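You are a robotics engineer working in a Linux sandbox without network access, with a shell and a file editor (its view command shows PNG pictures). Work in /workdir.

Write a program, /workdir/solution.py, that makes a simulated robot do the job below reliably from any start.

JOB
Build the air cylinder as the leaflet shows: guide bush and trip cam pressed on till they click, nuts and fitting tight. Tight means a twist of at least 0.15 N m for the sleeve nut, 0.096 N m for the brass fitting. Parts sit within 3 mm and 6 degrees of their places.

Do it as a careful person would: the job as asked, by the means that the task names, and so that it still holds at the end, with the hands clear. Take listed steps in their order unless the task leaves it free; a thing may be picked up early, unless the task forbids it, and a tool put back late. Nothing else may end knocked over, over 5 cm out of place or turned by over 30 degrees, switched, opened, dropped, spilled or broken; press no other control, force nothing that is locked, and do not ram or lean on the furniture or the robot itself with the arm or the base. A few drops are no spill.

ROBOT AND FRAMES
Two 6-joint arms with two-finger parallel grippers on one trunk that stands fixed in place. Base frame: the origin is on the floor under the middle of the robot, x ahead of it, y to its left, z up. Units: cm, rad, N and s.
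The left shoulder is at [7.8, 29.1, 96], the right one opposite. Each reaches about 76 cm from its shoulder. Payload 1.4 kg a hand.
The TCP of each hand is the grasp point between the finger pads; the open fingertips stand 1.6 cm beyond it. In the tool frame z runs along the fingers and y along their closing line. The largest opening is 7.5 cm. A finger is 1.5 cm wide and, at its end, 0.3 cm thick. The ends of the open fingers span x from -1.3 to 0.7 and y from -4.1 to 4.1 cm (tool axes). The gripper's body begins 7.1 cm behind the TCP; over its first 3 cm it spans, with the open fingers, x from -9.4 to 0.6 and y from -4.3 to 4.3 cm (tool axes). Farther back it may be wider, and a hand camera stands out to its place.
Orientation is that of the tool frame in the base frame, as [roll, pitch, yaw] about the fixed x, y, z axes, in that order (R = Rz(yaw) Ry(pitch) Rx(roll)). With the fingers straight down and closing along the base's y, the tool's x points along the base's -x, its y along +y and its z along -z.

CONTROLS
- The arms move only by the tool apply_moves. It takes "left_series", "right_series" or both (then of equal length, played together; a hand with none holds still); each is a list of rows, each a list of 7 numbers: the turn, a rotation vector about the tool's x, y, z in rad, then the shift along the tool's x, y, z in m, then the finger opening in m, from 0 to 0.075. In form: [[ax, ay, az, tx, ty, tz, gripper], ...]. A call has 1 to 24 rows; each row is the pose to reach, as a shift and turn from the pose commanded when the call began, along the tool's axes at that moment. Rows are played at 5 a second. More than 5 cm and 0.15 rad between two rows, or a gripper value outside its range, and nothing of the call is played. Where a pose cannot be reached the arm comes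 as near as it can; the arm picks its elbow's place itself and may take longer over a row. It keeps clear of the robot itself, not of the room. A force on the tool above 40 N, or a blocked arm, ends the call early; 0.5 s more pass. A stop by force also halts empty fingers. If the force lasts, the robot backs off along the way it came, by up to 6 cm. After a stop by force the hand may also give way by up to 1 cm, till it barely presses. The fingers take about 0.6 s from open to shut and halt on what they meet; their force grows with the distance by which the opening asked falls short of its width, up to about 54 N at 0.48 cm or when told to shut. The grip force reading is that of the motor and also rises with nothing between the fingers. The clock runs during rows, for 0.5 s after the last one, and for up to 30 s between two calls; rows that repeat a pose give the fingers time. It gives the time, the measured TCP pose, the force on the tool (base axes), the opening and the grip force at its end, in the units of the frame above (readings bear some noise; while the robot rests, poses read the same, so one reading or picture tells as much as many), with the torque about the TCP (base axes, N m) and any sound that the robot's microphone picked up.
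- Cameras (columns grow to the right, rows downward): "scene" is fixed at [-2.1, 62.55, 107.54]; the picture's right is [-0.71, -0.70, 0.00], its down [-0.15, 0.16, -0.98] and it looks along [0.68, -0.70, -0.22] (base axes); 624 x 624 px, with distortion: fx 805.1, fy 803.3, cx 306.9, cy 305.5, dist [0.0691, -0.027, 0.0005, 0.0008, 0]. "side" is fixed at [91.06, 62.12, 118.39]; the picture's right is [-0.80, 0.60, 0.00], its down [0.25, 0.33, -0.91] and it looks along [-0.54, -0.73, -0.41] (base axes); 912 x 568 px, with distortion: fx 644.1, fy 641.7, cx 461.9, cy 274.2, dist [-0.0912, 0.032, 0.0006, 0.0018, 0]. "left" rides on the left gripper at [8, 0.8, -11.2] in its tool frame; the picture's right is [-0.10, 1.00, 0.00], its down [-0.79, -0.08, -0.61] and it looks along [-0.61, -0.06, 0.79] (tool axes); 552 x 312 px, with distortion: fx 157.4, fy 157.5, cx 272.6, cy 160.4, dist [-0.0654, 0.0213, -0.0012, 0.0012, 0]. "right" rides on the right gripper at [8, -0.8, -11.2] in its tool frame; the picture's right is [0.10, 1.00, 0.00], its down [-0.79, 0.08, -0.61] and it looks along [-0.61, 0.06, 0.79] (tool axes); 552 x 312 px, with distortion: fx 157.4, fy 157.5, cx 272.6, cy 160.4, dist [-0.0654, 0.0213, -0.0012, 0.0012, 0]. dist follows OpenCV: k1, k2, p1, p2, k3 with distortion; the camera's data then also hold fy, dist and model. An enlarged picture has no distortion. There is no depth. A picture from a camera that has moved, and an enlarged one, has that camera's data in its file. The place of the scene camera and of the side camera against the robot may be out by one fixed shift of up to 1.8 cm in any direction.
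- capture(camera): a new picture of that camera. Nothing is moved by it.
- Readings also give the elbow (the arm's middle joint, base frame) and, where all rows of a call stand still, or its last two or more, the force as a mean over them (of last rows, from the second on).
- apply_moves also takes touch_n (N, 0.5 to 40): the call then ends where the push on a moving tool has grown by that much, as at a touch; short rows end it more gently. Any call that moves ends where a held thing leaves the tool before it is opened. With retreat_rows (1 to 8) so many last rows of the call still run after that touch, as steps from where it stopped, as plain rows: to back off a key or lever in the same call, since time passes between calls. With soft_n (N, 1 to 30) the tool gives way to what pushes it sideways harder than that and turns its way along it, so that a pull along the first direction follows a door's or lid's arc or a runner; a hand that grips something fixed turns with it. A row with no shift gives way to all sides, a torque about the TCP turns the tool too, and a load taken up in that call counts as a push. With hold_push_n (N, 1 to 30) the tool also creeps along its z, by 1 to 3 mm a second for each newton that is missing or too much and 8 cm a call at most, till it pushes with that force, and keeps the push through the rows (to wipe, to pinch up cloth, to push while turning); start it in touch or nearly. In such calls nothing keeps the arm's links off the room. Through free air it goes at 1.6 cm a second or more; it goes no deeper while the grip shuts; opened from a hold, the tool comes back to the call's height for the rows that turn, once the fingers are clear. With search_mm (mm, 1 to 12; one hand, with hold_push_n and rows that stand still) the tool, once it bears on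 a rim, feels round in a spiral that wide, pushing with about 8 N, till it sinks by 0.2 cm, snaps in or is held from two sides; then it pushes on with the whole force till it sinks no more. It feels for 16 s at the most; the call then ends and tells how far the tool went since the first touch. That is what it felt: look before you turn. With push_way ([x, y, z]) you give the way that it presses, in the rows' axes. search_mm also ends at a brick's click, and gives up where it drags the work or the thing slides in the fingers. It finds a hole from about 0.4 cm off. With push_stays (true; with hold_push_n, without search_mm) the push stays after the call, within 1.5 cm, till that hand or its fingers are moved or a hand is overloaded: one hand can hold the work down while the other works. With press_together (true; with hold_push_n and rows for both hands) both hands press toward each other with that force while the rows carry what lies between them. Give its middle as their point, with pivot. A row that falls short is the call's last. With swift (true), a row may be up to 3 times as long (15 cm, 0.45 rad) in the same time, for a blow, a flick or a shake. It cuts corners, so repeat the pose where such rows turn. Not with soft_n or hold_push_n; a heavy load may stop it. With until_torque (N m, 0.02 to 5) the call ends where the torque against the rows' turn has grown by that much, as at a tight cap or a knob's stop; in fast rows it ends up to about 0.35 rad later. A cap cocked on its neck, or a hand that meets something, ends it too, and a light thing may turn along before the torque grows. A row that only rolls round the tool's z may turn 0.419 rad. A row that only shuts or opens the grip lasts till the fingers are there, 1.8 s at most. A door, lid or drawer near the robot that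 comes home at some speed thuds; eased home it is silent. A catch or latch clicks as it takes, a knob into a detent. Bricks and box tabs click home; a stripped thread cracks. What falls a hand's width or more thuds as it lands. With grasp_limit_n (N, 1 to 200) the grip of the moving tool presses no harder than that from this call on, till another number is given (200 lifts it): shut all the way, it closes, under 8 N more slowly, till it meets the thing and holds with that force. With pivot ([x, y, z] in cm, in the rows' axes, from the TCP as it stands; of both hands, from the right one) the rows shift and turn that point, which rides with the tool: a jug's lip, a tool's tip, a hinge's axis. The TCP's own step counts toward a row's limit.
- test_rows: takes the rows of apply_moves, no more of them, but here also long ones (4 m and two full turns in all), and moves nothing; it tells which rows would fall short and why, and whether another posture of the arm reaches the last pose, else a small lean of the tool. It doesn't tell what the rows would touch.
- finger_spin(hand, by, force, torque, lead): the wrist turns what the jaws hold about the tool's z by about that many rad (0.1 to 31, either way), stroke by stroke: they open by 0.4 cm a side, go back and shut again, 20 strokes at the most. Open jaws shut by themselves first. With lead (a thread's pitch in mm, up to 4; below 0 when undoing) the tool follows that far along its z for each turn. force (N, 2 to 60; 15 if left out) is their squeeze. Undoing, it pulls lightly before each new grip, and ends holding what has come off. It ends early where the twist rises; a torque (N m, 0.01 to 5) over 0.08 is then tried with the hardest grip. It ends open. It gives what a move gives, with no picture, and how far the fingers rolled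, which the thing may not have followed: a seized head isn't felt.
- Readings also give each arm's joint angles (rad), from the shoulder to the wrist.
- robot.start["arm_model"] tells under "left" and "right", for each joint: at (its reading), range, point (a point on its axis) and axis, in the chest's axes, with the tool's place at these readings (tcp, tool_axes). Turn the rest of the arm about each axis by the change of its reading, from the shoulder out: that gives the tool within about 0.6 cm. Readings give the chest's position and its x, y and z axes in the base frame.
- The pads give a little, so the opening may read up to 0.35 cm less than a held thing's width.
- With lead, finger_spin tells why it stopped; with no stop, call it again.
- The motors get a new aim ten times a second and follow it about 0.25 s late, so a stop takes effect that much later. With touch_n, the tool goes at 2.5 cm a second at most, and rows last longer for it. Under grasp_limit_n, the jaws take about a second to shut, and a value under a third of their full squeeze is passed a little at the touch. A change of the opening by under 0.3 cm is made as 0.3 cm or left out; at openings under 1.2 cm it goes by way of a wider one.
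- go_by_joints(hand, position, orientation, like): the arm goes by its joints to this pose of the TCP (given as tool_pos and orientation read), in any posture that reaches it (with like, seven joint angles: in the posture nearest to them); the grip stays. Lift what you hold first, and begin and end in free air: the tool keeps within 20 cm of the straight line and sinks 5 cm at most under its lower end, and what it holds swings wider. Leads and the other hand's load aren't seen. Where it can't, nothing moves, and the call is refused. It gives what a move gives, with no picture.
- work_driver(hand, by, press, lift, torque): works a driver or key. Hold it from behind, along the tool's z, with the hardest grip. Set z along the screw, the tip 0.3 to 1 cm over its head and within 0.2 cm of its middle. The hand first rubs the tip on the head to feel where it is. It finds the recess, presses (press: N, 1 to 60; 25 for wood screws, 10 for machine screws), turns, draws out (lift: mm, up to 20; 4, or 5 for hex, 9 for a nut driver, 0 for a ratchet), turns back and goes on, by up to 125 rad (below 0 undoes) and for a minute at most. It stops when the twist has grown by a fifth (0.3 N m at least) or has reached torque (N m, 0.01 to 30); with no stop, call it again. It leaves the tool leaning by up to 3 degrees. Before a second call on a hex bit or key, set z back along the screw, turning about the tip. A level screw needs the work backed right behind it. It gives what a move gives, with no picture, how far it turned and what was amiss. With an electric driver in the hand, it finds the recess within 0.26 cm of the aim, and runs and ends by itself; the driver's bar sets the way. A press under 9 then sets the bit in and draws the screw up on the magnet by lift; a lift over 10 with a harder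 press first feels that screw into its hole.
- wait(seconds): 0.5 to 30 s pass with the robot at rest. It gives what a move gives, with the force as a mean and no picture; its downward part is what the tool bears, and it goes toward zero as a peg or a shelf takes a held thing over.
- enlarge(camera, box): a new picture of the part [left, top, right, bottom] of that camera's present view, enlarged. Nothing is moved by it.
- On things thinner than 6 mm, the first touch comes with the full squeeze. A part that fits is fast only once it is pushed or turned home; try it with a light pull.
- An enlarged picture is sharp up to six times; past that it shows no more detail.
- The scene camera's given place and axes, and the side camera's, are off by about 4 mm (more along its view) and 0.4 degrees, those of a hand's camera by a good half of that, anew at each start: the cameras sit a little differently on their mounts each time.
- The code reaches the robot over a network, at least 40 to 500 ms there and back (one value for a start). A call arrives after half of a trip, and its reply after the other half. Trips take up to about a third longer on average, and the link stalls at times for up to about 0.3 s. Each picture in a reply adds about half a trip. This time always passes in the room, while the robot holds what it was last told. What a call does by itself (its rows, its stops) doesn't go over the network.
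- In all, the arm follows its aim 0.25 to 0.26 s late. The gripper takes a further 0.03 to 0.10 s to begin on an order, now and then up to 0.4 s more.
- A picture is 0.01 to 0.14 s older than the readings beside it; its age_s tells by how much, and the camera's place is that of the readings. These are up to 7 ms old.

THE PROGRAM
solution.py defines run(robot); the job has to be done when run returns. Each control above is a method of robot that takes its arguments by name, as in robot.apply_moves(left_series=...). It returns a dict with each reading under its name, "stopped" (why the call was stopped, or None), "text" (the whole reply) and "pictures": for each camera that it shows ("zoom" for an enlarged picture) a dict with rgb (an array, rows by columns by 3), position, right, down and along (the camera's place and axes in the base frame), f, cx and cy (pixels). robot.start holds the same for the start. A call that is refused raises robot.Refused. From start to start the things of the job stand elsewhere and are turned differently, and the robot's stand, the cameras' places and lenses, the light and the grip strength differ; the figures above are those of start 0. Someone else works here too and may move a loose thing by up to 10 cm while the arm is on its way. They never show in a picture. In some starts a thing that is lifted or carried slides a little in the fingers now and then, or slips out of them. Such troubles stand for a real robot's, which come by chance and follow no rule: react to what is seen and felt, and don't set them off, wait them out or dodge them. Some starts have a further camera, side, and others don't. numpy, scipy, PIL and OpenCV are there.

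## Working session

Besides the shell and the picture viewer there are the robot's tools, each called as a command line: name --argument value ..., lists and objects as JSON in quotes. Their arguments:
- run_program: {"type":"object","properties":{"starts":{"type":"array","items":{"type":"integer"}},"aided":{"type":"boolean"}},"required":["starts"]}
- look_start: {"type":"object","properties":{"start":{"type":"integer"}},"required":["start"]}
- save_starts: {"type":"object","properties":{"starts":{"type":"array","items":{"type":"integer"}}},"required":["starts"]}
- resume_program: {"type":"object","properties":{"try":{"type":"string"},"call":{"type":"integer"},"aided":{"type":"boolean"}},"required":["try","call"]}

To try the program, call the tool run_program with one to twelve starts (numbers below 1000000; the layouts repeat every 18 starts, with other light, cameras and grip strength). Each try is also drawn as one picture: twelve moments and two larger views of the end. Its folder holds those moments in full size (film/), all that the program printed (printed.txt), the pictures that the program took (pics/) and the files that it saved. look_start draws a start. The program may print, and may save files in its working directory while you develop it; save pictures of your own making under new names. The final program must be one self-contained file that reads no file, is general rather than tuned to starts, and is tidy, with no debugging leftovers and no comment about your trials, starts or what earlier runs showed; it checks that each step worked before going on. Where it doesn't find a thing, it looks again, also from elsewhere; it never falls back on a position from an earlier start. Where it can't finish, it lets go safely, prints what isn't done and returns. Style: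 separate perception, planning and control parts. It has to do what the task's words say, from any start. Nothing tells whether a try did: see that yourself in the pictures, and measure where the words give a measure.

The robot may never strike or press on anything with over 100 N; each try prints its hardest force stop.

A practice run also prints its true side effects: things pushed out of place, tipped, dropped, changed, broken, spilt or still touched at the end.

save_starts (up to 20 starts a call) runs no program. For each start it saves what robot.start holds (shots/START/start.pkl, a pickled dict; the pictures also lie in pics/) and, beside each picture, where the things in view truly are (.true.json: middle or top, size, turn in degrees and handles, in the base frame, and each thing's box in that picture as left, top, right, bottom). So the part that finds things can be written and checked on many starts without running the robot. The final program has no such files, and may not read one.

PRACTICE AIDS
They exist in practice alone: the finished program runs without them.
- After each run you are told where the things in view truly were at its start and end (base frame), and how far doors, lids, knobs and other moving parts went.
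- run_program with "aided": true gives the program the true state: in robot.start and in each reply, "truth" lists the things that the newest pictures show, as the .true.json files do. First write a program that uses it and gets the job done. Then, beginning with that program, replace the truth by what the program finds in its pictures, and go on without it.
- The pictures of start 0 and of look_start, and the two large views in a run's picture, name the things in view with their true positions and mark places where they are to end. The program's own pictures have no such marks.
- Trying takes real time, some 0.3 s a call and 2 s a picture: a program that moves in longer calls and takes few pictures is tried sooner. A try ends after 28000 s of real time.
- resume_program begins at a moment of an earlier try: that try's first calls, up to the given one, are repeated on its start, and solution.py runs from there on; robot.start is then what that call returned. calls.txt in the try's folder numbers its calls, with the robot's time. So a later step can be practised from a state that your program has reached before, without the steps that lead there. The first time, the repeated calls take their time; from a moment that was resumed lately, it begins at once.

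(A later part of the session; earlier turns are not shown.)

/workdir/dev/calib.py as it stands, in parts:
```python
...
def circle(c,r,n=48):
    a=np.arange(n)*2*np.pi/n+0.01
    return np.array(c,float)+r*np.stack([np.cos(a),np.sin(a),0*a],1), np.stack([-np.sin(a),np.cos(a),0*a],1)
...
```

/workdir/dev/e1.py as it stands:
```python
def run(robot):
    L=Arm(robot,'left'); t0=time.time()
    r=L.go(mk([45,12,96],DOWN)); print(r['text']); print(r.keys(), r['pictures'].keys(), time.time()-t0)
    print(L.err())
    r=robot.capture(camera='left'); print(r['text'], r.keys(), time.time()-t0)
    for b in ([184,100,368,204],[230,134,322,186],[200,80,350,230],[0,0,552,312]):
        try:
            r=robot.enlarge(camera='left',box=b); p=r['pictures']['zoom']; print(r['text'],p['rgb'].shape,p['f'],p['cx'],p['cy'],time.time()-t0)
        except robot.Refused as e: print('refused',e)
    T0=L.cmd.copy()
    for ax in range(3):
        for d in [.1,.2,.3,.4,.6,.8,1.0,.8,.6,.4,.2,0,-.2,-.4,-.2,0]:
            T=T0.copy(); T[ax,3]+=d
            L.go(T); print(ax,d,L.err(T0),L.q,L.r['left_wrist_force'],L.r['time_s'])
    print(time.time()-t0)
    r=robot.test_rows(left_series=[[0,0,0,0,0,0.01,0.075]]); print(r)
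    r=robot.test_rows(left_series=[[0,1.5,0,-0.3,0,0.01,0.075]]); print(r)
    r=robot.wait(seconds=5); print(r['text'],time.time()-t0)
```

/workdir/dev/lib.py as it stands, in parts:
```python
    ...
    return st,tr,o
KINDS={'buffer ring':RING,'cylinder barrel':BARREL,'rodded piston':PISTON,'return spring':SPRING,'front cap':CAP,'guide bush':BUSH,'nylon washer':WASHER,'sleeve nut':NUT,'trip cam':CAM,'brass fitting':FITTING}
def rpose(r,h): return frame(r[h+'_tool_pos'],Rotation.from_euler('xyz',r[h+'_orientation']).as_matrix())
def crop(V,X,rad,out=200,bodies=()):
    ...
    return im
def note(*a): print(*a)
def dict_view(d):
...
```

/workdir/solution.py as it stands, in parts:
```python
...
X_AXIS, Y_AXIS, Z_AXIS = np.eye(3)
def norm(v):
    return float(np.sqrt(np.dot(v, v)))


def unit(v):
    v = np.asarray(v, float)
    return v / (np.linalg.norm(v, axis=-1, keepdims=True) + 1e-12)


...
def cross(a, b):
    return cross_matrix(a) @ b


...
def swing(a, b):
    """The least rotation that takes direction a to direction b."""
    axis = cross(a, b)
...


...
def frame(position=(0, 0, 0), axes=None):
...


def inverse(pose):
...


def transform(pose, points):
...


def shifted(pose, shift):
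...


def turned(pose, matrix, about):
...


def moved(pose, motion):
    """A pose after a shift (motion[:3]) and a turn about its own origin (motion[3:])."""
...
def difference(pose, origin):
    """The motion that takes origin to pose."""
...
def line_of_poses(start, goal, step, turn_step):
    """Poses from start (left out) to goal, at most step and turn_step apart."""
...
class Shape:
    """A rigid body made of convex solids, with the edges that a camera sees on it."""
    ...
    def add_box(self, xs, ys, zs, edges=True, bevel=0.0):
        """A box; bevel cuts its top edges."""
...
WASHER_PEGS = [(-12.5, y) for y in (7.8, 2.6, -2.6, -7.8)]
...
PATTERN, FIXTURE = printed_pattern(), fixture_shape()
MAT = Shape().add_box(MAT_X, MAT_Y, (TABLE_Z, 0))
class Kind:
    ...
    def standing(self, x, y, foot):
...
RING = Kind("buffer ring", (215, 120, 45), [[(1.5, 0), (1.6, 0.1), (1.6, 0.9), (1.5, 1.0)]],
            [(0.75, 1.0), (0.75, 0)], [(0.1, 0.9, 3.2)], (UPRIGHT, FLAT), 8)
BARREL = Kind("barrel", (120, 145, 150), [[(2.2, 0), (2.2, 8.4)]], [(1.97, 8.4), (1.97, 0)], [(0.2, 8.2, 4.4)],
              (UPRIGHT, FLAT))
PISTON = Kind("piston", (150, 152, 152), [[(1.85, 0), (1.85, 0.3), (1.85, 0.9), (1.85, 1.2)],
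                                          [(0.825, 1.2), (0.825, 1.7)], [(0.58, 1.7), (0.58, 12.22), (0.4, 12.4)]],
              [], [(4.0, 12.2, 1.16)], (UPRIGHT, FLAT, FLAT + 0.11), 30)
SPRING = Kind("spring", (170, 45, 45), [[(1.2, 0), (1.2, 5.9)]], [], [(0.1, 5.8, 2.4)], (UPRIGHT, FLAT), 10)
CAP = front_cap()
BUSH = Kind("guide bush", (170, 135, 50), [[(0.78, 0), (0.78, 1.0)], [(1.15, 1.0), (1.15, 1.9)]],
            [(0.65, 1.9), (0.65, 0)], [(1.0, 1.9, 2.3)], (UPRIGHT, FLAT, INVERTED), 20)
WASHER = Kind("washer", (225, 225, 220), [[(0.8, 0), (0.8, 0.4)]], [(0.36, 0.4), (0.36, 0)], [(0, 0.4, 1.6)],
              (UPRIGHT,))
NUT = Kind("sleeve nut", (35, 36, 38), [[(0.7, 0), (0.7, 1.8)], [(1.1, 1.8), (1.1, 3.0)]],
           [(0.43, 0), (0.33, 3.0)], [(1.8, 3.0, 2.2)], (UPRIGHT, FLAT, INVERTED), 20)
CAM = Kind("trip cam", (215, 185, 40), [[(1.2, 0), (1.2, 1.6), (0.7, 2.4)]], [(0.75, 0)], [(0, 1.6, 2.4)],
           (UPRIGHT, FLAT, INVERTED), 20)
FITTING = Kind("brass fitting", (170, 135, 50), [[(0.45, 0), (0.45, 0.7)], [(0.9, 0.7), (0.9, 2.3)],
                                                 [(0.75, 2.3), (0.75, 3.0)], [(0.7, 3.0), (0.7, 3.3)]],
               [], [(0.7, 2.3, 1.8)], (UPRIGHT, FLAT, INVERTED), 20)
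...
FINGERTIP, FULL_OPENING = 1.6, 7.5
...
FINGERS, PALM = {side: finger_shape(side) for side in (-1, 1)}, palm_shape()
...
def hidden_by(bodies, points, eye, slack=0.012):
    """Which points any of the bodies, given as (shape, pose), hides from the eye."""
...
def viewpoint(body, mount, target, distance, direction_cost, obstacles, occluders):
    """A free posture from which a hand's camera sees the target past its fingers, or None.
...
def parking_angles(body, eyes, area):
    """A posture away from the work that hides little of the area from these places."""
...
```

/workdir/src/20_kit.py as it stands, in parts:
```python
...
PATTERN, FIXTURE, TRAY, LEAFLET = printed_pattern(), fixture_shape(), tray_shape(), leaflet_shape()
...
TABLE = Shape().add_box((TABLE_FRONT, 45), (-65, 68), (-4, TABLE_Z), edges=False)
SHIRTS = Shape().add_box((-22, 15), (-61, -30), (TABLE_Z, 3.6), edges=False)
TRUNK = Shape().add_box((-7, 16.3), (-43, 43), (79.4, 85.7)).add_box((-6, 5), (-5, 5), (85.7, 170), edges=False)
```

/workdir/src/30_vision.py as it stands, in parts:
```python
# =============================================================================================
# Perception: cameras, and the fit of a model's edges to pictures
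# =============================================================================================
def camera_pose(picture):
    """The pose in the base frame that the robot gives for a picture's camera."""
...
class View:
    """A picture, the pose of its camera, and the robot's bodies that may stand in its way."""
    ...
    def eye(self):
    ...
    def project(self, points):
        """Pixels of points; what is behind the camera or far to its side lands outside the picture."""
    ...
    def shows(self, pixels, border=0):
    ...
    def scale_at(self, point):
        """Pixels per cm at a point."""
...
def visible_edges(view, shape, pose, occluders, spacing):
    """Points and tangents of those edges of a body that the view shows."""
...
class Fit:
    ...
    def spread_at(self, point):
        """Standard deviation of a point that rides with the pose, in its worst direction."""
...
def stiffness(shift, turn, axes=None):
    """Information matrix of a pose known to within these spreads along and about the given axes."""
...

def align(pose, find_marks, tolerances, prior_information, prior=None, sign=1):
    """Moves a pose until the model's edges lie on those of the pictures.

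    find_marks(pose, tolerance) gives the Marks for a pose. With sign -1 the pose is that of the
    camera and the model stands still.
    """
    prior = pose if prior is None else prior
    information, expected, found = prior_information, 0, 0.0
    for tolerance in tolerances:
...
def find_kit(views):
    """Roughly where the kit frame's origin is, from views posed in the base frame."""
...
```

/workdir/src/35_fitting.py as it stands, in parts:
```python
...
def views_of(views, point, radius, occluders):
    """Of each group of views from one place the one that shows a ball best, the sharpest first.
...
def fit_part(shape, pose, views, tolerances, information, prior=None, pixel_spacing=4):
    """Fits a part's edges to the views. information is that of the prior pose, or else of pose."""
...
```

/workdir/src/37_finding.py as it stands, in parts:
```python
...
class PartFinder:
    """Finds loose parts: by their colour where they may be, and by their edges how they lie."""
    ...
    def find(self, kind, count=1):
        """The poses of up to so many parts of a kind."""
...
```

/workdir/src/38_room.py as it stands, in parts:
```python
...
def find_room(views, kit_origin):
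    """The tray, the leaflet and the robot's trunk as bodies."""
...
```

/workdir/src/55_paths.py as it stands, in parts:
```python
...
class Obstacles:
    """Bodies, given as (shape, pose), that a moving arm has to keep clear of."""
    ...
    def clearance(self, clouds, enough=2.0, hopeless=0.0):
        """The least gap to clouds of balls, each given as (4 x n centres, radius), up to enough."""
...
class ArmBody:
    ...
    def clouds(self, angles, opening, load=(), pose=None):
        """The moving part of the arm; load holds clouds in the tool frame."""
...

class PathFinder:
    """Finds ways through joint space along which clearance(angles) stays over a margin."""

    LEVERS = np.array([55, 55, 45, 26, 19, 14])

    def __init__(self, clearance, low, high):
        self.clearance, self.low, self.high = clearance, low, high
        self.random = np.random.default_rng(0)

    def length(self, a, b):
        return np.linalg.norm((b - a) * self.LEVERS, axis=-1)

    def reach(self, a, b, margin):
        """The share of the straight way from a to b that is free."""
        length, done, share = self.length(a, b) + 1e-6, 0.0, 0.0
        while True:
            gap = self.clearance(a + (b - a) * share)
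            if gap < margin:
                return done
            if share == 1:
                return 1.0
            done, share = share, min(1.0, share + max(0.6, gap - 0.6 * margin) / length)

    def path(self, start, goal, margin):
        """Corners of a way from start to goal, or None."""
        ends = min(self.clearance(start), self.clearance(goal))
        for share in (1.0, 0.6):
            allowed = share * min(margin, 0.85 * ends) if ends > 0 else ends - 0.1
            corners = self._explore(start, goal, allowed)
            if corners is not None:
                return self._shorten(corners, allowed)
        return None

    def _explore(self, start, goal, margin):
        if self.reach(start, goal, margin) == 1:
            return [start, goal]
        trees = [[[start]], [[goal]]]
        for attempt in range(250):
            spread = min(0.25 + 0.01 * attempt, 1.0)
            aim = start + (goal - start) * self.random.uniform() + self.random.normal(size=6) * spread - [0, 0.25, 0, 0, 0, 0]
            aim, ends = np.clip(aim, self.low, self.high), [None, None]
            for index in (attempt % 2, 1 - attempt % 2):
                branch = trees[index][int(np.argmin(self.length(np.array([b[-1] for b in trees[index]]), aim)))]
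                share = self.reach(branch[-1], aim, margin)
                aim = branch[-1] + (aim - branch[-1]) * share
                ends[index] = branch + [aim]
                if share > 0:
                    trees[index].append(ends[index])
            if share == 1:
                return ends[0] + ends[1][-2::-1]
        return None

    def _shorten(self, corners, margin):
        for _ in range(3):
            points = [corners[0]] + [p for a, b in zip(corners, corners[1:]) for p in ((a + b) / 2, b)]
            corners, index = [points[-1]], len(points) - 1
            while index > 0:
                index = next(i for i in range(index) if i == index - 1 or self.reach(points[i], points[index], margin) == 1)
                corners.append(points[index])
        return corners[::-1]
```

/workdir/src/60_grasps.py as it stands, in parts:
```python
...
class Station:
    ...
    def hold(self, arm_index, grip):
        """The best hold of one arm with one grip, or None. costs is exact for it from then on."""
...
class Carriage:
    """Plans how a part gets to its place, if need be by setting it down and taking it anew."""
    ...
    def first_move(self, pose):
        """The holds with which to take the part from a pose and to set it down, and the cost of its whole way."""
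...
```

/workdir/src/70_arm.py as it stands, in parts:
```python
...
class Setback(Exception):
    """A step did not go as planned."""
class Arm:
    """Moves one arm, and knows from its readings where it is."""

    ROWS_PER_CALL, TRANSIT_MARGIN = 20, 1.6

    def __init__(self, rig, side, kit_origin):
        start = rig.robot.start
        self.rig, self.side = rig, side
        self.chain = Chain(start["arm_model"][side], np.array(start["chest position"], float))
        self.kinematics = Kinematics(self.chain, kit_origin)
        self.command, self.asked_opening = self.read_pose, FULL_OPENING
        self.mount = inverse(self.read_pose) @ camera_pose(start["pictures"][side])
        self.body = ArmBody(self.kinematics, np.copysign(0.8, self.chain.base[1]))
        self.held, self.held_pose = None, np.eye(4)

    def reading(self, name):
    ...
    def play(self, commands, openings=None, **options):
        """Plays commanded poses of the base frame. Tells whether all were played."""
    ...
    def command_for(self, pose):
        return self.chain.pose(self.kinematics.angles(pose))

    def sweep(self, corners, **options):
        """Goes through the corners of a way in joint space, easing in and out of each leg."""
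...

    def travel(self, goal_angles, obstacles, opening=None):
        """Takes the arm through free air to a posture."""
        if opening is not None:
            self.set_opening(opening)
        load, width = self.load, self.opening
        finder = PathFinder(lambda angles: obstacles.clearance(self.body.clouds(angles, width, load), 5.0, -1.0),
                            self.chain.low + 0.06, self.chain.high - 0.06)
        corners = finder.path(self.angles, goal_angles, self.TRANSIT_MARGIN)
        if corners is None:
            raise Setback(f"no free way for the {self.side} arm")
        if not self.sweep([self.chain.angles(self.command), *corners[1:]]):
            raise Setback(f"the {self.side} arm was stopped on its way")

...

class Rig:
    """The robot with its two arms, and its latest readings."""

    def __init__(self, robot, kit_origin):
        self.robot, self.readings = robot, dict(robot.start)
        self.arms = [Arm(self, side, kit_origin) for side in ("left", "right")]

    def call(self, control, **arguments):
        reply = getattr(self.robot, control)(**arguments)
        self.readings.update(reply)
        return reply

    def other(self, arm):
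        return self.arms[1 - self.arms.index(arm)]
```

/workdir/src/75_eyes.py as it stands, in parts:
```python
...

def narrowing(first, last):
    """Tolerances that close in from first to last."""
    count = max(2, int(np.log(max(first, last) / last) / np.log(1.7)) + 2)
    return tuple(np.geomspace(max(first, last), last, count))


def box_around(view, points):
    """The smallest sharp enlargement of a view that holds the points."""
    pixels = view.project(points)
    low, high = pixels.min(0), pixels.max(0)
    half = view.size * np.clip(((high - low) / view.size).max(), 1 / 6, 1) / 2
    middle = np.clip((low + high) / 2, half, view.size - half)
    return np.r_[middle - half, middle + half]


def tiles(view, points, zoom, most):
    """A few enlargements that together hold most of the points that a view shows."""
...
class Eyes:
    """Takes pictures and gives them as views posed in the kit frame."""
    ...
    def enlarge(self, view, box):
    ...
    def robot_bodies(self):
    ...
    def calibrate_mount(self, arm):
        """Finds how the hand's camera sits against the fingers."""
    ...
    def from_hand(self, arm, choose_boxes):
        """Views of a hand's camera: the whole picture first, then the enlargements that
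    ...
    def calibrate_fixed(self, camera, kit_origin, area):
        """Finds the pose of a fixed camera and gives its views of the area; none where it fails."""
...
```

```bash
cd /workdir && python - <<'E'
p='src/55_paths.py'; s=open(p).read()
a=s.index("class PathFinder:")
s=s[:a]+'''class PathFinder:
    """Finds a way through joint space that keeps well clear, but for where it starts and ends."""

    LEVERS, MARGIN = np.array([55, 55, 45, 26, 19, 14]), 2.5

    def __init__(self, clearance, low, high, start, goal):
        self.clearance, self.low, self.high, self.ends = clearance, low, high, np.array([start, goal])
        self.end_gaps = np.array([clearance(start), clearance(goal)])
        self.random, self.caution = np.random.default_rng(0), 1.0

    def length(self, a, b):
        return np.linalg.norm((b - a) * self.LEVERS, axis=-1)

    def margin(self, angles):
        least = np.minimum(self.end_gaps - 0.05, 0.8 * self.caution * self.end_gaps)
        return min(self.caution * self.MARGIN, *(least + 0.08 * self.caution * self.length(self.ends, angles)))

    def reach(self, a, b):
        """The share of the straight way from a to b that is free."""
        length, done, share = self.length(a, b) + 1e-6, 0.0, 0.0
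        while True:
            angles = a + (b - a) * share
            gap, margin = self.clearance(angles), self.margin(angles)
            if gap < margin:
                return done
            if share == 1:
                return 1.0
            done, share = share, min(1.0, share + max(0.6, gap - 0.6 * margin) / length)

    def path(self):
        """Corners of the way, or None."""
        for self.caution in (1.0, 0.6, 0.35):
            corners = self._explore(*self.ends)
            if corners is not None:
                return self._shorten(corners)
        return None

    def _explore(self, start, goal):
        if self.reach(start, goal) == 1:
            return [start, goal]
        trees = [[[start]], [[goal]]]
        for attempt in range(200):
            spread = min(0.25 + 0.01 * attempt, 1.0)
            aim = start + (goal - start) * self.random.uniform() + self.random.normal(size=6) * spread
            aim, ends = np.clip(aim - [0, 0.25, 0, 0, 0, 0], self.low, self.high), [None, None]
            for index in (attempt % 2, 1 - attempt % 2):
                branch = trees[index][int(np.argmin(self.length(np.array([b[-1] for b in trees[index]]), aim)))]
                share = self.reach(branch[-1], aim)
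                aim = branch[-1] + (aim - branch[-1]) * share
                ends[index] = branch + [aim]
                if share > 0:
                    trees[index].append(ends[index])
            if share == 1:
                return ends[0] + ends[1][-2::-1]
        return None

    def _shorten(self, corners):
        for _ in range(3):
            points = [corners[0]] + [p for a, b in zip(corners, corners[1:]) for p in ((a + b) / 2, b)]
            corners, index = [points[-1]], len(points) - 1
            while index > 0:
                index = next(i for i in range(index) if i == index - 1 or self.reach(points[i], points[index]) == 1)
                corners.append(points[index])
        return corners[::-1]
'''
open(p,'w').write(s)

p='src/70_arm.py'; s=open(p).read()
s=s.replace("""    ROWS_PER_CALL, TRANSIT_MARGIN = 20, 1.6
""","""    ROWS_PER_CALL = 22
""")
s=s.replace("""        self.command, self.asked_opening = self.read_pose, FULL_OPENING
""","""        self.command, self.asked_opening, self.trim = self.read_pose, FULL_OPENING, np.zeros(6)
""")
s=s.replace("""        return self.chain.pose(self.kinematics.angles(pose))
""","""        return self.chain.pose(self.kinematics.angles(pose) + self.trim)
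""")
a=s.index("    def travel("); b=s.index("class Rig:")
s=s[:a]+'''    def travel(self, goal_angles, obstacles):
        """Takes the arm through free air to a posture."""
        load, width = self.load, self.opening
        corners = PathFinder(lambda angles: obstacles.clearance(self.body.clouds(angles, width, load), 5.0, -1.0),
                             self.chain.low + 0.06, self.chain.high - 0.06, self.angles, goal_angles).path()
        if corners is None:
            raise Setback(f"no free way for the {self.side} arm")
        if not self.sweep([self.chain.angles(self.command), *(corner + self.trim for corner in corners[1:])]):
            raise Setback(f"the {self.side} arm was stopped on its way")
        self.trim = self.chain.angles(self.command) - self.angles
        note("travel", self.side, len(corners), "q", self.angles, "miss", self.angles - goal_angles, "trim", self.trim * 1e3)

    def glide(self, goal, step=1.0, **options):
        """Takes the tool in a straight line to a pose of the kit frame."""
        return self.play(line_of_poses(self.command, self.command_for(goal), step, 0.1), **options)

    def settle(self, goal, point=None, tolerance=0.035):
        """Trims the command till the tool rests at a pose; point (tool frame) is where that matters most."""
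        point, wanted = np.zeros(3) if point is None else point, self.kinematics.angles(goal)
        trace = []
        for _ in range(8):
            miss = norm(transform(goal, point) - transform(self.pose, point))
            trace.append(round(miss * 10, 1))
            if miss < tolerance and norm(difference(goal, self.pose)[3:]) < 0.015:
                break
            self.trim = self.chain.angles(self.command) - self.angles
            if not self.glide(goal):
                break
        note("settle", self.side, trace, "left", (wanted - self.angles) * 1e3, "trim", self.trim * 1e3)

    def set_opening(self, opening, **options):
        if abs(opening - self.asked_opening) > 0.05:
            self.play([self.command], [min(opening, FULL_OPENING)], **options)


'''+s[b:]
s=s.replace("""        self.readings.update(reply)
""","""        self.readings.update(reply)
        trace_call(self, control, arguments, reply)
""")
open(p,'w').write(s)

p='src/75_eyes.py'; s=open(p).read()
s+='''
    def from_fixed(self, points):
        """Enlarged views of points from those fixed cameras that see some of them."""
        views, blockers = [], self.robot_bodies()
        for wide in self.fixed.values():
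            wide.blockers = blockers
            if (wide.shows(wide.project(points)) & ~hidden_by(blockers, points, wide.eye)).mean() > 0.15:
                views.append(self.enlarge(wide, box_around(wide, points)))
        return views

    def on_part(self, arm, kind, pose, slack=0.8):
        """Views of a part, from an arm's hand and from the fixed cameras."""
        points = transform(pose, kind.corners + slack * unit(kind.corners))
        views = self.from_hand(arm, lambda wide: [box_around(wide, points)] if wide.shows(wide.project(points)).any() else [])
        return views + self.from_fixed(points)
'''
open(p,'w').write(s)

p='src/35_fitting.py'; s=open(p).read()
s+='''

def refit(kind, pose, views, occluders, shift, turn, axes=None):
    """Finds a part that should be at a pose, to within these spreads along and about the given axes.

    Gives the Fit and its merit, which is about 1 where the edges are as clear as usual.
    """
    def merit(fit):
        return fit.share / kind.clarity * min(1, fit.expected / 60)

    views, information = views_of(views, pose[:3, 3], kind.radius, occluders), stiffness(shift, turn, axes)
    tolerances = narrowing(min(0.6, 1.5 * np.max(shift) + 0.5 * np.max(turn) * kind.radius), 0.05)
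    best = fit_part(kind.shape, pose, views, tolerances, information)
    scatter, random = np.linalg.cholesky(np.linalg.inv(information)), np.random.default_rng(0)
    for _ in range(10):
        if merit(best) > 0.95:
            break
        start = moved(pose, 1.5 * scatter @ random.normal(size=6))
        best = max(best, fit_part(kind.shape, start, views, tolerances, information, pose), key=merit)
    trace_fit(kind, best, views)
    return best, merit(best)
'''
open(p,'w').write(s)
s=open('src/75_eyes.py').read()
a=s.index("def narrowing"); b=s.index("def box_around")
nar=s[a:b]; s=s[:a]+s[b:]; open('src/75_eyes.py','w').write(s)
s=open('src/30_vision.py').read(); s=s.replace("def align(",nar+"def align(",1); open('src/30_vision.py','w').write(s)
E
cat > src/39_scene.py <<'E'


class Part:
    """One part of the kit. Its pose is None while it is held or its whereabouts are unknown."""

    def __init__(self, kind, pose=None):
        self.kind, self.pose, self.seated, self.merit = kind, pose, False, 0.0


class Scene:
    """What is known of the things round the robot."""

    def __init__(self):
        self.room = [(FIXTURE, np.eye(4)), (SHIRTS, np.eye(4))]
        pegs = iter(WASHER_PEGS)
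        self.parts = [Part(WASHER, WASHER.standing(*next(pegs), 0.9)) if place.kind is WASHER else Part(place.kind)
                      for place in PLACES]

    def loose(self, kind):
        return [part for part in self.parts if part.kind is kind and not part.seated]

    def bodies(self, without=None):
        return self.room + [(part.kind.shape, part.pose) for part in self.parts
                            if part.pose is not None and part is not without]

    def landmarks_and_occluders(self):
        landmarks = [(part.kind.shape, part.pose) for part in self.parts
                     if part.seated and part.kind in (CAP, BARREL, PISTON)]
        known = [FIXTURE, *(shape for shape, _ in landmarks)]
        return dict(landmarks=landmarks, occluders=[body for body in self.bodies() if body[0] not in known])
E
cat > src/80_survey.py <<'E'


# =============================================================================================
# Control: looking over the table
# =============================================================================================

def grid(xs, ys, z=0.0):
    return np.array([(x, y, z) for x in xs for y in ys], float)


class Surveyor:
    """Moves the hands' cameras over the table and keeps the scene up to date."""

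    AREA = grid(np.arange(-24, 22, 2), np.arange(-34, 35, 2))
    LOW, HIGH = (-25.5, -33, -0.55), (32, 38, 13)
    OUTLOOKS = [((-12, 16, 0), (0.35, -0.1, -1)), ((0, 16, 0), (0.1, -0.6, -1)), ((6, 14, 0), (0.7, 0.1, -1))]
    SEARCH_ORDER = (RING, SPRING, CAP, CAM, FITTING, BUSH, NUT, BARREL, PISTON, WASHER)

    def __init__(self, rig, eyes, scene, kit_origin):
        self.rig, self.eyes, self.scene, self.kit_origin = rig, eyes, scene, kit_origin
        pictures = rig.robot.start["pictures"]
        self.cameras = [camera for camera in pictures if camera not in ("left", "right")]
        places = [np.array(pictures[camera]["position"]) - kit_origin for camera in self.cameras]
        watched = np.vstack([self.AREA[::3], grid(range(-6, 7, 2), range(-6, 7, 2), 15)])
        self.parking = {arm: parking_angles(arm.body, places, watched) for arm in rig.arms}
        self.unknown = [(Shape().add_box((-25, 30), (-50, 60), (-1, 15)).add_box((18, 40), (-25, 25), (-1, 28)), np.eye(4)),
                        (Shape().add_box((-8, 17.5), (-45, 45), (78, 88)).add_box((-5, 5), (-5, 5), (80, 160)),
                         frame(-kit_origin))]

    def obstacles(self, arm):
        return Obstacles([*self.unknown, (MAT, np.eye(4)), (TABLE, np.eye(4)), *self.scene.bodies(),
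                          *self.rig.other(arm).bodies()])

    def go(self, arm, angles):
        """Takes an arm to a posture, with the other one parked."""
        self.park(self.rig.other(arm))
        arm.travel(angles, self.obstacles(arm))

    def park(self, arm):
        if np.abs(arm.angles - self.parking[arm]).max() > 0.15:
            arm.travel(self.parking[arm], self.obstacles(arm))

    def look_from(self, arm, target, distance, direction):
        """Takes a hand's camera to where it sees a point along about a direction. Tells whether it could."""
        self.park(self.rig.other(arm))
        angles = viewpoint(arm.body, arm.mount, np.array(target, float), distance,
                           lambda ways: 1.5 * np.linalg.norm(ways - unit(direction), axis=1), self.obstacles(arm), [])
        if angles is not None:
            self.go(arm, angles)
        return angles is not None

    def first_survey(self):
        views = []
        for arm in self.rig.arms:
            mirror = np.array([1, np.sign(arm.chain.base[1]), 1])
            for index, (target, direction) in enumerate(self.OUTLOOKS):
                if self.look_from(arm, target * mirror, 38, direction * mirror):
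                    if index == 0:
                        self.eyes.calibrate_mount(arm)
                        arm.set_opening(FULL_OPENING)
                    views += self.eyes.from_hand(arm, lambda wide: tiles(wide, self.AREA, 3, 4))
            self.park(arm)
        for camera in self.cameras:
            views += self.eyes.calibrate_fixed(camera, self.kit_origin, self.AREA)
        self.scene.room += find_room(views, self.kit_origin)
        self.unknown = []
        finder = PartFinder(views, self.LOW, self.HIGH, self.scene.room)
        for part in self.scene.loose(WASHER):
            finder.take(WASHER, part.pose)
        for kind in self.SEARCH_ORDER[:-1]:
            parts = self.scene.loose(kind)
            for part, pose in zip(parts, finder.find(kind, len(parts))):
                part.pose = pose
            note("find", kind.name, finder.log)
E
cat > src/85_handling.py <<'E'


# =============================================================================================
# Control: taking parts up and setting them down
# =============================================================================================

def carried_along(kind, old, new):
    """The least rigid motion that takes a part from one pose to another."""
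    if not kind.round:
        return new @ inverse(old)
    return shifted(turned(np.eye(4), swing(old[:3, 2], new[:3, 2]), old[:3, 3]), new[:3, 3] - old[:3, 3])


class Handler:
    """Takes parts up, and sets them down under the cameras' guidance."""

    SEEN = 0.6

    def __init__(self, rig, eyes, scene, surveyor):
        self.rig, self.eyes, self.scene, self.surveyor = rig, eyes, scene, surveyor

    def see_lying(self, arm, part, pose, shift=0.15, turn=0.06):
        """Looks for a part that should lie at a pose, and notes where it is. Tells whether it was seen."""
        part.pose = pose
        views = self.eyes.on_part(arm, part.kind, pose)
        fit, merit = refit(part.kind, pose, views, self.scene.bodies(without=part), shift, turn)
        note("lying", part.kind.name, "merit %.2f n %d" % (merit, fit.expected), difference(fit.pose, pose), trace_truth(self, part.kind, fit.pose))
        part.pose = fit.pose
        return merit > self.SEEN

    def see_held(self, arm, shift=0.3, turn=0.1):
        """Finds how the part sits in the fingers."""
        kind = arm.held.kind
        views = self.eyes.on_part(arm, kind, arm.pose @ arm.held_pose)
        tool = arm.pose
        fit, merit = refit(kind, tool @ arm.held_pose, views, self.scene.bodies(), (shift, 0.1, shift),
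                           (0.03, turn, 0.03), tool[:3, :3])
        note("held", kind.name, "merit %.2f n %d" % (merit, fit.expected), difference(inverse(tool) @ fit.pose, arm.held_pose),
             "spread %.3f" % fit.spread_at(fit.pose[:3, 3]), trace_truth(self, kind, fit.pose))
        if merit > self.SEEN:
            arm.held_pose = inverse(tool) @ fit.pose
        return merit > self.SEEN

    def take(self, part, hold):
        """Takes a part up with a hold."""
        arm, kind, planned = hold.arm, part.kind, part.pose
        arm.set_opening(hold.opening)
        self.surveyor.go(arm, arm.kinematics.angles(hold.top))
        if not self.see_lying(arm, part, planned):
            raise Setback(f"the {kind.name} is not where it was seen")
        change = carried_along(kind, planned, part.pose)
        tool = change @ hold.tool
        above = shifted(tool, Z_AXIS * hold.rise)
        arm.settle(above, tolerance=0.1)
        if hold.rise > 3:
            arm.glide(shifted(tool, Z_AXIS * 1.5), 0.8)
            arm.settle(shifted(tool, Z_AXIS * 1.5), tolerance=0.1)
        arm.glide(shifted(tool, Z_AXIS * 0.15), 0.5)
        arm.settle(tool, tolerance=0.05)
        arm.set_opening(0, grasp_limit_n=kind.squeeze)
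        arm.play([arm.command] * 2)
        note("grip", kind.name, "width %.2f of %.2f" % (arm.opening, kind.width), "force", arm.reading("gripper_force"))
        held_pose = inverse(arm.pose) @ change @ hold.station.pose
        held_pose[1, 3] -= transform(held_pose, transform(inverse(held_pose), np.zeros(3)) * Z_AXIS)[1]
        arm.held, arm.held_pose, part.pose = part, held_pose, None
        arm.glide(above, 0.8)

    def tool_for(self, arm, pose):
        """The tool's pose, nearest to its present one, with the held part at a pose."""
        tool = arm.pose
        return carried_along(arm.held.kind, tool @ arm.held_pose, pose) @ tool

    def bring(self, hold, place=None):
        """Takes the held part to a hold, and leaves it in the fingers there."""
        arm, goal = hold.arm, hold.station.pose
        kind = arm.held.kind
        self.surveyor.go(arm, arm.kinematics.angles(hold.top))
        self.see_held(arm)
        tool = carried_along(kind, hold.tool @ arm.held_pose, goal) @ hold.tool
        foot = transform(arm.held_pose, -Z_AXIS * kind.height / 2)
        entry = (place.pose[2, 3] + place.depth - goal[2, 3]) if place else 0
        entry = max(entry, 0) + 0.4
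        arm.settle(shifted(tool, Z_AXIS * hold.rise), foot, 0.1)
        arm.glide(shifted(tool, Z_AXIS * entry), 0.6)
        arm.settle(shifted(tool, Z_AXIS * entry), foot)
        if place:
            self.see_held(arm, 0.1, 0.03)
            tool = carried_along(kind, tool @ arm.held_pose, goal) @ tool
            arm.settle(shifted(tool, Z_AXIS * entry), foot)
        done = arm.glide(tool, 0.4, touch_n=15)
        note("lowered", done, "miss", difference(arm.pose, tool), "force", arm.reading("wrist_force"))
        if done and abs(arm.pose[2, 3] - tool[2, 3]) < 0.15 and place and goal[2, 3] > place.pose[2, 3] + place.depth:
            arm.settle(tool, foot)
        return tool

    def let_go(self, hold):
        """Opens the fingers, rises, and gives the part with the pose at which it was let go."""
        arm = hold.arm
        part, tool = arm.held, arm.pose
        part.pose, arm.held = tool @ arm.held_pose, None
        arm.set_opening(hold.opening)
        arm.glide(shifted(tool, Z_AXIS * hold.rise), 0.8)
        return part
E
cat > src/90_job.py <<'E'


# =============================================================================================
# The job
# =============================================================================================

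class Job:
    """Builds the cylinder step by step."""

    def __init__(self, robot):
        pictures = robot.start["pictures"]
        kit_origin = find_kit([View(camera, picture, camera_pose(picture)) for camera, picture in pictures.items()])
        self.rig, self.scene = Rig(robot, kit_origin), Scene()
        self.eyes = Eyes(self.rig, self.scene)
        self.surveyor = Surveyor(self.rig, self.eyes, self.scene, kit_origin)
        self.handler = Handler(self.rig, self.eyes, self.scene, self.surveyor)

    def fit_in(self, place):
        handler = self.handler
        part = next(part for part in self.scene.loose(place.kind) if part.pose is not None)
        for _ in range(5):
            cost, holds = Carriage(place, self.rig.arms, self.scene.bodies(without=part)).first_move(part.pose)
            note("PLAN", place.kind.name, "%.1f" % cost, *map(describe, holds or []))
            source, target = holds
            final = norm(target.station.pose[:2, 3] - place.pose[:2, 3]) < 0.01
            handler.take(part, source)
            handler.bring(target, place if final else None)
            if final and place.fastening:
                self.fasten(place, target)
            handler.let_go(target)
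            seen = handler.see_lying(target.arm, part, place.pose if final else target.station.pose, 0.25, 0.1)
            if final:
                part.seated = True
                return
E
cat > dev/note.py <<'E'


import time as _time, pickle, os
_T0 = _time.time()
np.set_printoptions(precision=3, suppress=True, linewidth=220)
_LOG = open("log.txt", "w")
_CALLS = open("trace.txt", "w")
_N = [0, 0, 0.0]
_NAMES = {'buffer ring': RING, 'cylinder barrel': BARREL, 'rodded piston': PISTON, 'return spring': SPRING, 'front cap': CAP,
          'guide bush': BUSH, 'nylon washer': WASHER, 'sleeve nut': NUT, 'trip cam': CAM, 'brass fitting': FITTING}
_TRUTH = {}
os.makedirs("fits", exist_ok=True)


def note(*words):
    print("%4.0f %4.0f #%d" % (_time.time() - _T0, _N[2], _N[0]), *words, file=_LOG, flush=True)


def trace_call(rig, control, arguments, reply):
    _N[0] += 1
    _N[2] = reply.get("time_s", _N[2])
    if reply.get("truth"):
        _TRUTH["now"] = reply["truth"]
    if "origin" not in _TRUTH and rig.robot.start.get("truth"):
        _TRUTH["origin"] = np.mean([t['centre'] for t in rig.robot.start["truth"] if 'washer' in t['name']], 0) + [12.5, 0, -1.1]
    if control in ("capture", "enlarge"):
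        return
    known = ("stopped", "text", "time_s", "pictures", "truth", "chest")
    extra = {k: v for k, v in reply.items() if not k.startswith(("left_", "right_") + known)}
    side = "left" if "left_series" in arguments or arguments.get("hand") == "left" else "right"
    rows = arguments.get(side + "_series", [])
    print(_N[0], _N[2], control, side, len(rows), np.array(rows[-1:]).ravel() * [1, 1, 1, 100, 100, 100, 100] if rows else "",
          {k: v for k, v in arguments.items() if "series" not in k}, "pos", reply.get(side + "_tool_pos"), "F", reply.get(side + "_wrist_force"),
          "T", reply.get(side + "_torque"), "w", reply.get(side + "_grip_width"), reply.get(side + "_gripper_force"), reply["stopped"], extra, file=_CALLS, flush=True)
    if reply["stopped"] or extra:
        note("   reply:", reply["stopped"], extra)


def trace_truth(handler, kind, pose):
    if "origin" not in _TRUTH or "now" not in _TRUTH:
        return ""
    things = [t for t in _TRUTH["now"] if _NAMES.get(t["name"]) is kind]
    if not things:
        return "truth: none"
    t = min(things, key=lambda t: norm(t["centre"] - _TRUTH["origin"] - pose[:3, 3]))
    return "| at %s tilt %.1f | true %s tilt %s" % (pose[:3, 3].round(2), np.degrees(np.arccos(np.clip(pose[2, 2], -1, 1))), (t["centre"] - _TRUTH["origin"]).round(2), t.get("tilt"))


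def trace_fit(kind, fit, views):
    tiles_ = []
    for V in views[:4]:
        X, out = fit.pose[:3, 3], 260
        u, k = V.project(X), out / (2 * max(8, (kind.radius + 1.0) * V.scale_at(X)))
        im = cv2.warpAffine(V.rgb, np.array([[k, 0, out / 2 - k * u[0]], [0, k, out / 2 - k * u[1]]]), (out, out), flags=cv2.INTER_CUBIC)
        for q in (V.project(visible_edges(V, kind.shape, fit.pose, [], kind.radius / 12)[0]) - u) * k + out / 2:
            if abs(q).max() < 2e3:
                cv2.circle(im, (int(q[0] * 16), int(q[1] * 16)), 8, (255, 0, 255), -1, cv2.LINE_AA, 4)
        tiles_.append(im)
    if tiles_:
        im = np.hstack(tiles_)
        cv2.putText(im, "%d %.2f" % (_N[0], fit.share / kind.clarity), (3, 14), 0, 0.5, (255, 255, 0), 1)
        cv2.imwrite("fits/%04d.jpg" % _N[0], im[..., ::-1])


def describe(h):
    g = inverse(h.station.pose) @ h.tool
    lean = np.degrees(np.arctan2(g[:3, 2] @ cross(g[:3, 1], Z_AXIS), -g[2, 2]))
    return '[%s t%d l%d r%.0f c%.1f at %s]' % (h.arm.side[0], np.degrees(np.arccos(-h.tool[2, 2])), round(lean), h.rise, h.cost, h.station.pose[:3, 3].round(1))


def view_dict(v):
    return dict(camera=v.camera, rgb=v.rgb, pose=v.pose, f=v.focal[0], fy=v.focal[1], cx=v.centre[0] + .5, cy=v.centre[1] + .5,
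                dist=v.distortion, blockers=[([h.corners for h in s.hulls], p) for s, p in v.blockers])


_SHARED = dict(enumerate([*_NAMES.values(), *[k.shape for k in _NAMES.values()], FIXTURE, SHIRTS, TRUNK, TRAY, LEAFLET, MAT, TABLE, PALM,
                          *FINGERS.values(), *PLACES]))


def save_state(job, name):
    class P(pickle.Pickler):
        def persistent_id(self, obj):
            if obj is job.rig.robot:
                return "robot"
            if isinstance(obj, type) and globals().get(obj.__name__) is obj:
                return "class " + obj.__name__
            return next((str(i) for i, o in _SHARED.items() if o is obj), None)
    job.rig.readings.pop("pictures", None)
    with open("state_%s_%d.pkl" % (name, _N[0]), "wb") as f:
        P(f).dump((job, _TRUTH, _N))
    note("STATE", name)


def load_state(robot, path):
    class U(pickle.Unpickler):
        def persistent_load(self, key):
            return robot if key == "robot" else globals()[key[6:]] if key.startswith("class ") else _SHARED[int(key)]
    job, truth, n = U(open(path, "rb")).load()
    _TRUTH.update(truth)
    _N[:] = n
    return job
E
cat > dev/e7.py <<'E'
def run(robot):
    job = Job(robot)
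    job.surveyor.first_survey()
    save_state(job, "0")
    for i, place in enumerate(PLACES[:5]):
        job.fit_in(place)
        save_state(job, str(i + 1))
E
cat > build.sh <<'E'
#!/bin/bash
cd /workdir && cat src/*.py dev/note.py dev/$1.py > solution.py && python -m pyflakes solution.py 2>/dev/null | head; python -c "import ast;ast.parse(open('/workdir/solution.py').read())"
E
chmod +x build.sh; ./build.sh e7; sed -i 's/^def note(\*a): print(\*a)/def note(*a): print(*a)\ndef trace_fit(*a): pass/' dev/lib.py; grep -n "def describe" -r dev
```

```text
dev/note.py:65:def describe(h):
dev/plantest.py:6:def describe(h):
```

```bash
cd /workdir && python - <<'E'
p='src/85_handling.py'; s=open(p).read()
s=s.replace("        held_pose[1, 3] -= transform(held_pose, transform(inverse(held_pose), np.zeros(3)) * Z_AXIS)[1]\n","        held_pose[1, 3] = 0\n")
open(p,'w').write(s)
E
./build.sh e7
```

```text
(no output)
```

run_program --starts '[46,52]' --aided true

```text
start 46: the program crashed; ended at 410 s after 323 calls; force stops 0; side effects: none; picture: runs/012_start46/film.png
truly, at the start (base frame, cm): buffer ring middle [26.3, 22.9, 75.3], turned -67.0 degrees; cylinder barrel middle [47.7, 20.5, 79.0], turned 51.0 degrees; rodded piston middle [55.2, 12.4, 81.0], turned -20.0 degrees; return spring middle [25.0, 17.5, 77.8], turned 151.0 degrees; front cap middle [54.3, 0.0, 76.4], turned -88.0 degrees; nylon washer middle [31.6, 3.8, 75.9], turned -90.0 degrees; nylon washer middle [31.6, -1.4, 75.9], turned -90.0 degrees; nylon washer middle [31.6, -6.6, 75.9], turned -90.0 degrees; nylon washer middle [31.6, -11.8, 75.9], turned -90.0 degrees; guide bush middle [26.6, -1.0, 75.7], turned -6.0 degrees; sleeve nut middle [30.7, -29.4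, 75.9], turned -12.0 degrees; sleeve nut middle [26.5, -10.0, 75.9], turned 90.0 degrees; sleeve nut middle [44.0, -20.8, 75.9], turned -54.0 degrees; sleeve nut middle [26.3, -24.6, 75.9], turned -157.0 degrees; trip cam middle [52.7, -7.5, 76.0], turned 52.0 degrees; brass fitting middle [53.0, -18.3, 75.7], turned 149.0 degrees
truly, at the end (base frame, cm): buffer ring middle [44.1, -4.0, 78.5], turned -9.0 degrees; cylinder barrel middle [44.1, -4.0, 82.2], turned 154.0 degrees; rodded piston middle [44.1, -3.9, 85.2], turned 3.0 degrees; return spring middle [25.0, 17.5, 77.8], turned 151.0 degrees; front cap middle [54.3, 0.0, 76.4], turned -88.0 degrees; nylon washer middle [31.6, 3.8, 75.9], turned -90.0 degrees; nylon washer middle [31.6, -1.4, 75.9], turned -90.0 degrees; nylon washer middle [31.6, -6.6, 75.9], turned -90.0 degrees; nylon washer middle [31.6, -11.8, 75.9], turned -90.0 degrees; guide bush middle [26.6, -1.0, 75.7], turned -6.0 degrees; sleeve nut middle [30.8, -29.2, 75.9], turned 77.0 degrees; sleeve nut middle [26.8, -10.0, 75.9], turned 1.0 degrees; sleeve nut middle [44.1, -20.7, 75.9], turned 36.0 degrees; sleeve nut middle [26.2, -24.3, 75.9], turned 113.0 degrees; trip cam middle [52.7, -7.5, 76.0], turned 52.0 degrees; brass fitting middle [53.2, -18.0, 75.7], turned 60.0 degrees
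Traceback (most recent call last):
  File "solution.py", line 2137, in run
    job.fit_in(place)
    ~~~~~~~~~~^^^^^^^
  File "solution.py", line 2022, in fit_in
    handler.take(part, source)
    ~~~~~~~~~~~~^^^^^^^^^^^^^^
  File "solution.py", line 1943, in take
    raise Setback(f"the {kind.name} is not where it was seen")
<run_path>.Setback: the spring is not where it was seen

start 52: the program ran to its end; ended at 622 s after 437 calls; force stops 0; side effects: none; picture: runs/012_start52/film.png
truly, at the start (base frame, cm): buffer ring middle [65.8, 15.2, 75.3], turned 76.0 degrees; cylinder barrel middle [37.1, 17.3, 79.0], turned -41.0 degrees; rodded piston middle [65.0, 27.8, 81.0], turned -41.0 degrees; return spring middle [44.0, 20.6, 77.8], turned -149.0 degrees; front cap middle [51.2, 15.8, 76.4], turned 117.0 degrees; nylon washer middle [41.6, 8.8, 75.9], turned -90.0 degrees; nylon washer middle [41.6, 3.6, 75.9], turned -90.0 degrees; nylon washer middle [41.6, -1.6, 75.9], turned -90.0 degrees; nylon washer middle [41.6, -6.8, 75.9], turned -90.0 degrees; guide bush middle [35.1, 26.3, 75.7], turned -54.0 degrees; sleeve nut middle [34.2, -0.3, 75.9], turned -116.0 degrees; sleeve nut middle [36.0, -20.8, 75.9], turned 134.0 degrees; sleeve nut middle [66.3, -5.6, 75.9], turned 36.0 degrees; sleeve nut middle [45.3, -5.2, 75.9], turned 81.0 degrees; trip cam middle [63.8, -22.4, 76.0], turned 6.0 degrees; brass fitting middle [44.1, 14.9, 75.7], turned 46.0 degrees
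truly, at the end (base frame, cm): buffer ring middle [54.1, 1.1, 78.6], turned 18.0 degrees; cylinder barrel middle [54.2, 0.8, 82.3], turned -150.0 degrees; rodded piston middle [54.6, 0.5, 85.3], turned -125.0 degrees; return spring middle [54.5, 0.6, 83.5], turned 92.0 degrees; front cap middle [55.0, 0.2, 90.5], turned 88.0 degrees; nylon washer middle [41.6, 8.8, 75.9], turned -90.0 degrees; nylon washer middle [41.6, 3.6, 75.9], turned -90.0 degrees; nylon washer middle [41.6, -1.6, 75.9], turned -90.0 degrees; nylon washer middle [41.6, -6.8, 75.9], turned -90.0 degrees; guide bush middle [35.1, 26.3, 75.7], turned -54.0 degrees; sleeve nut middle [34.4, -0.4, 75.9], turned -26.0 degrees; sleeve nut middle [36.2, -20.7, 75.9], turned 45.0 degrees; sleeve nut middle [66.2, -5.4, 75.9], turned 126.0 degrees; sleeve nut middle [45.6, -5.2, 75.9], turned -8.0 degrees; trip cam middle [63.8, -22.4, 76.0], turned 6.0 degrees; brass fitting middle [44.3, 14.7, 75.7], turned -42.0 degrees
```

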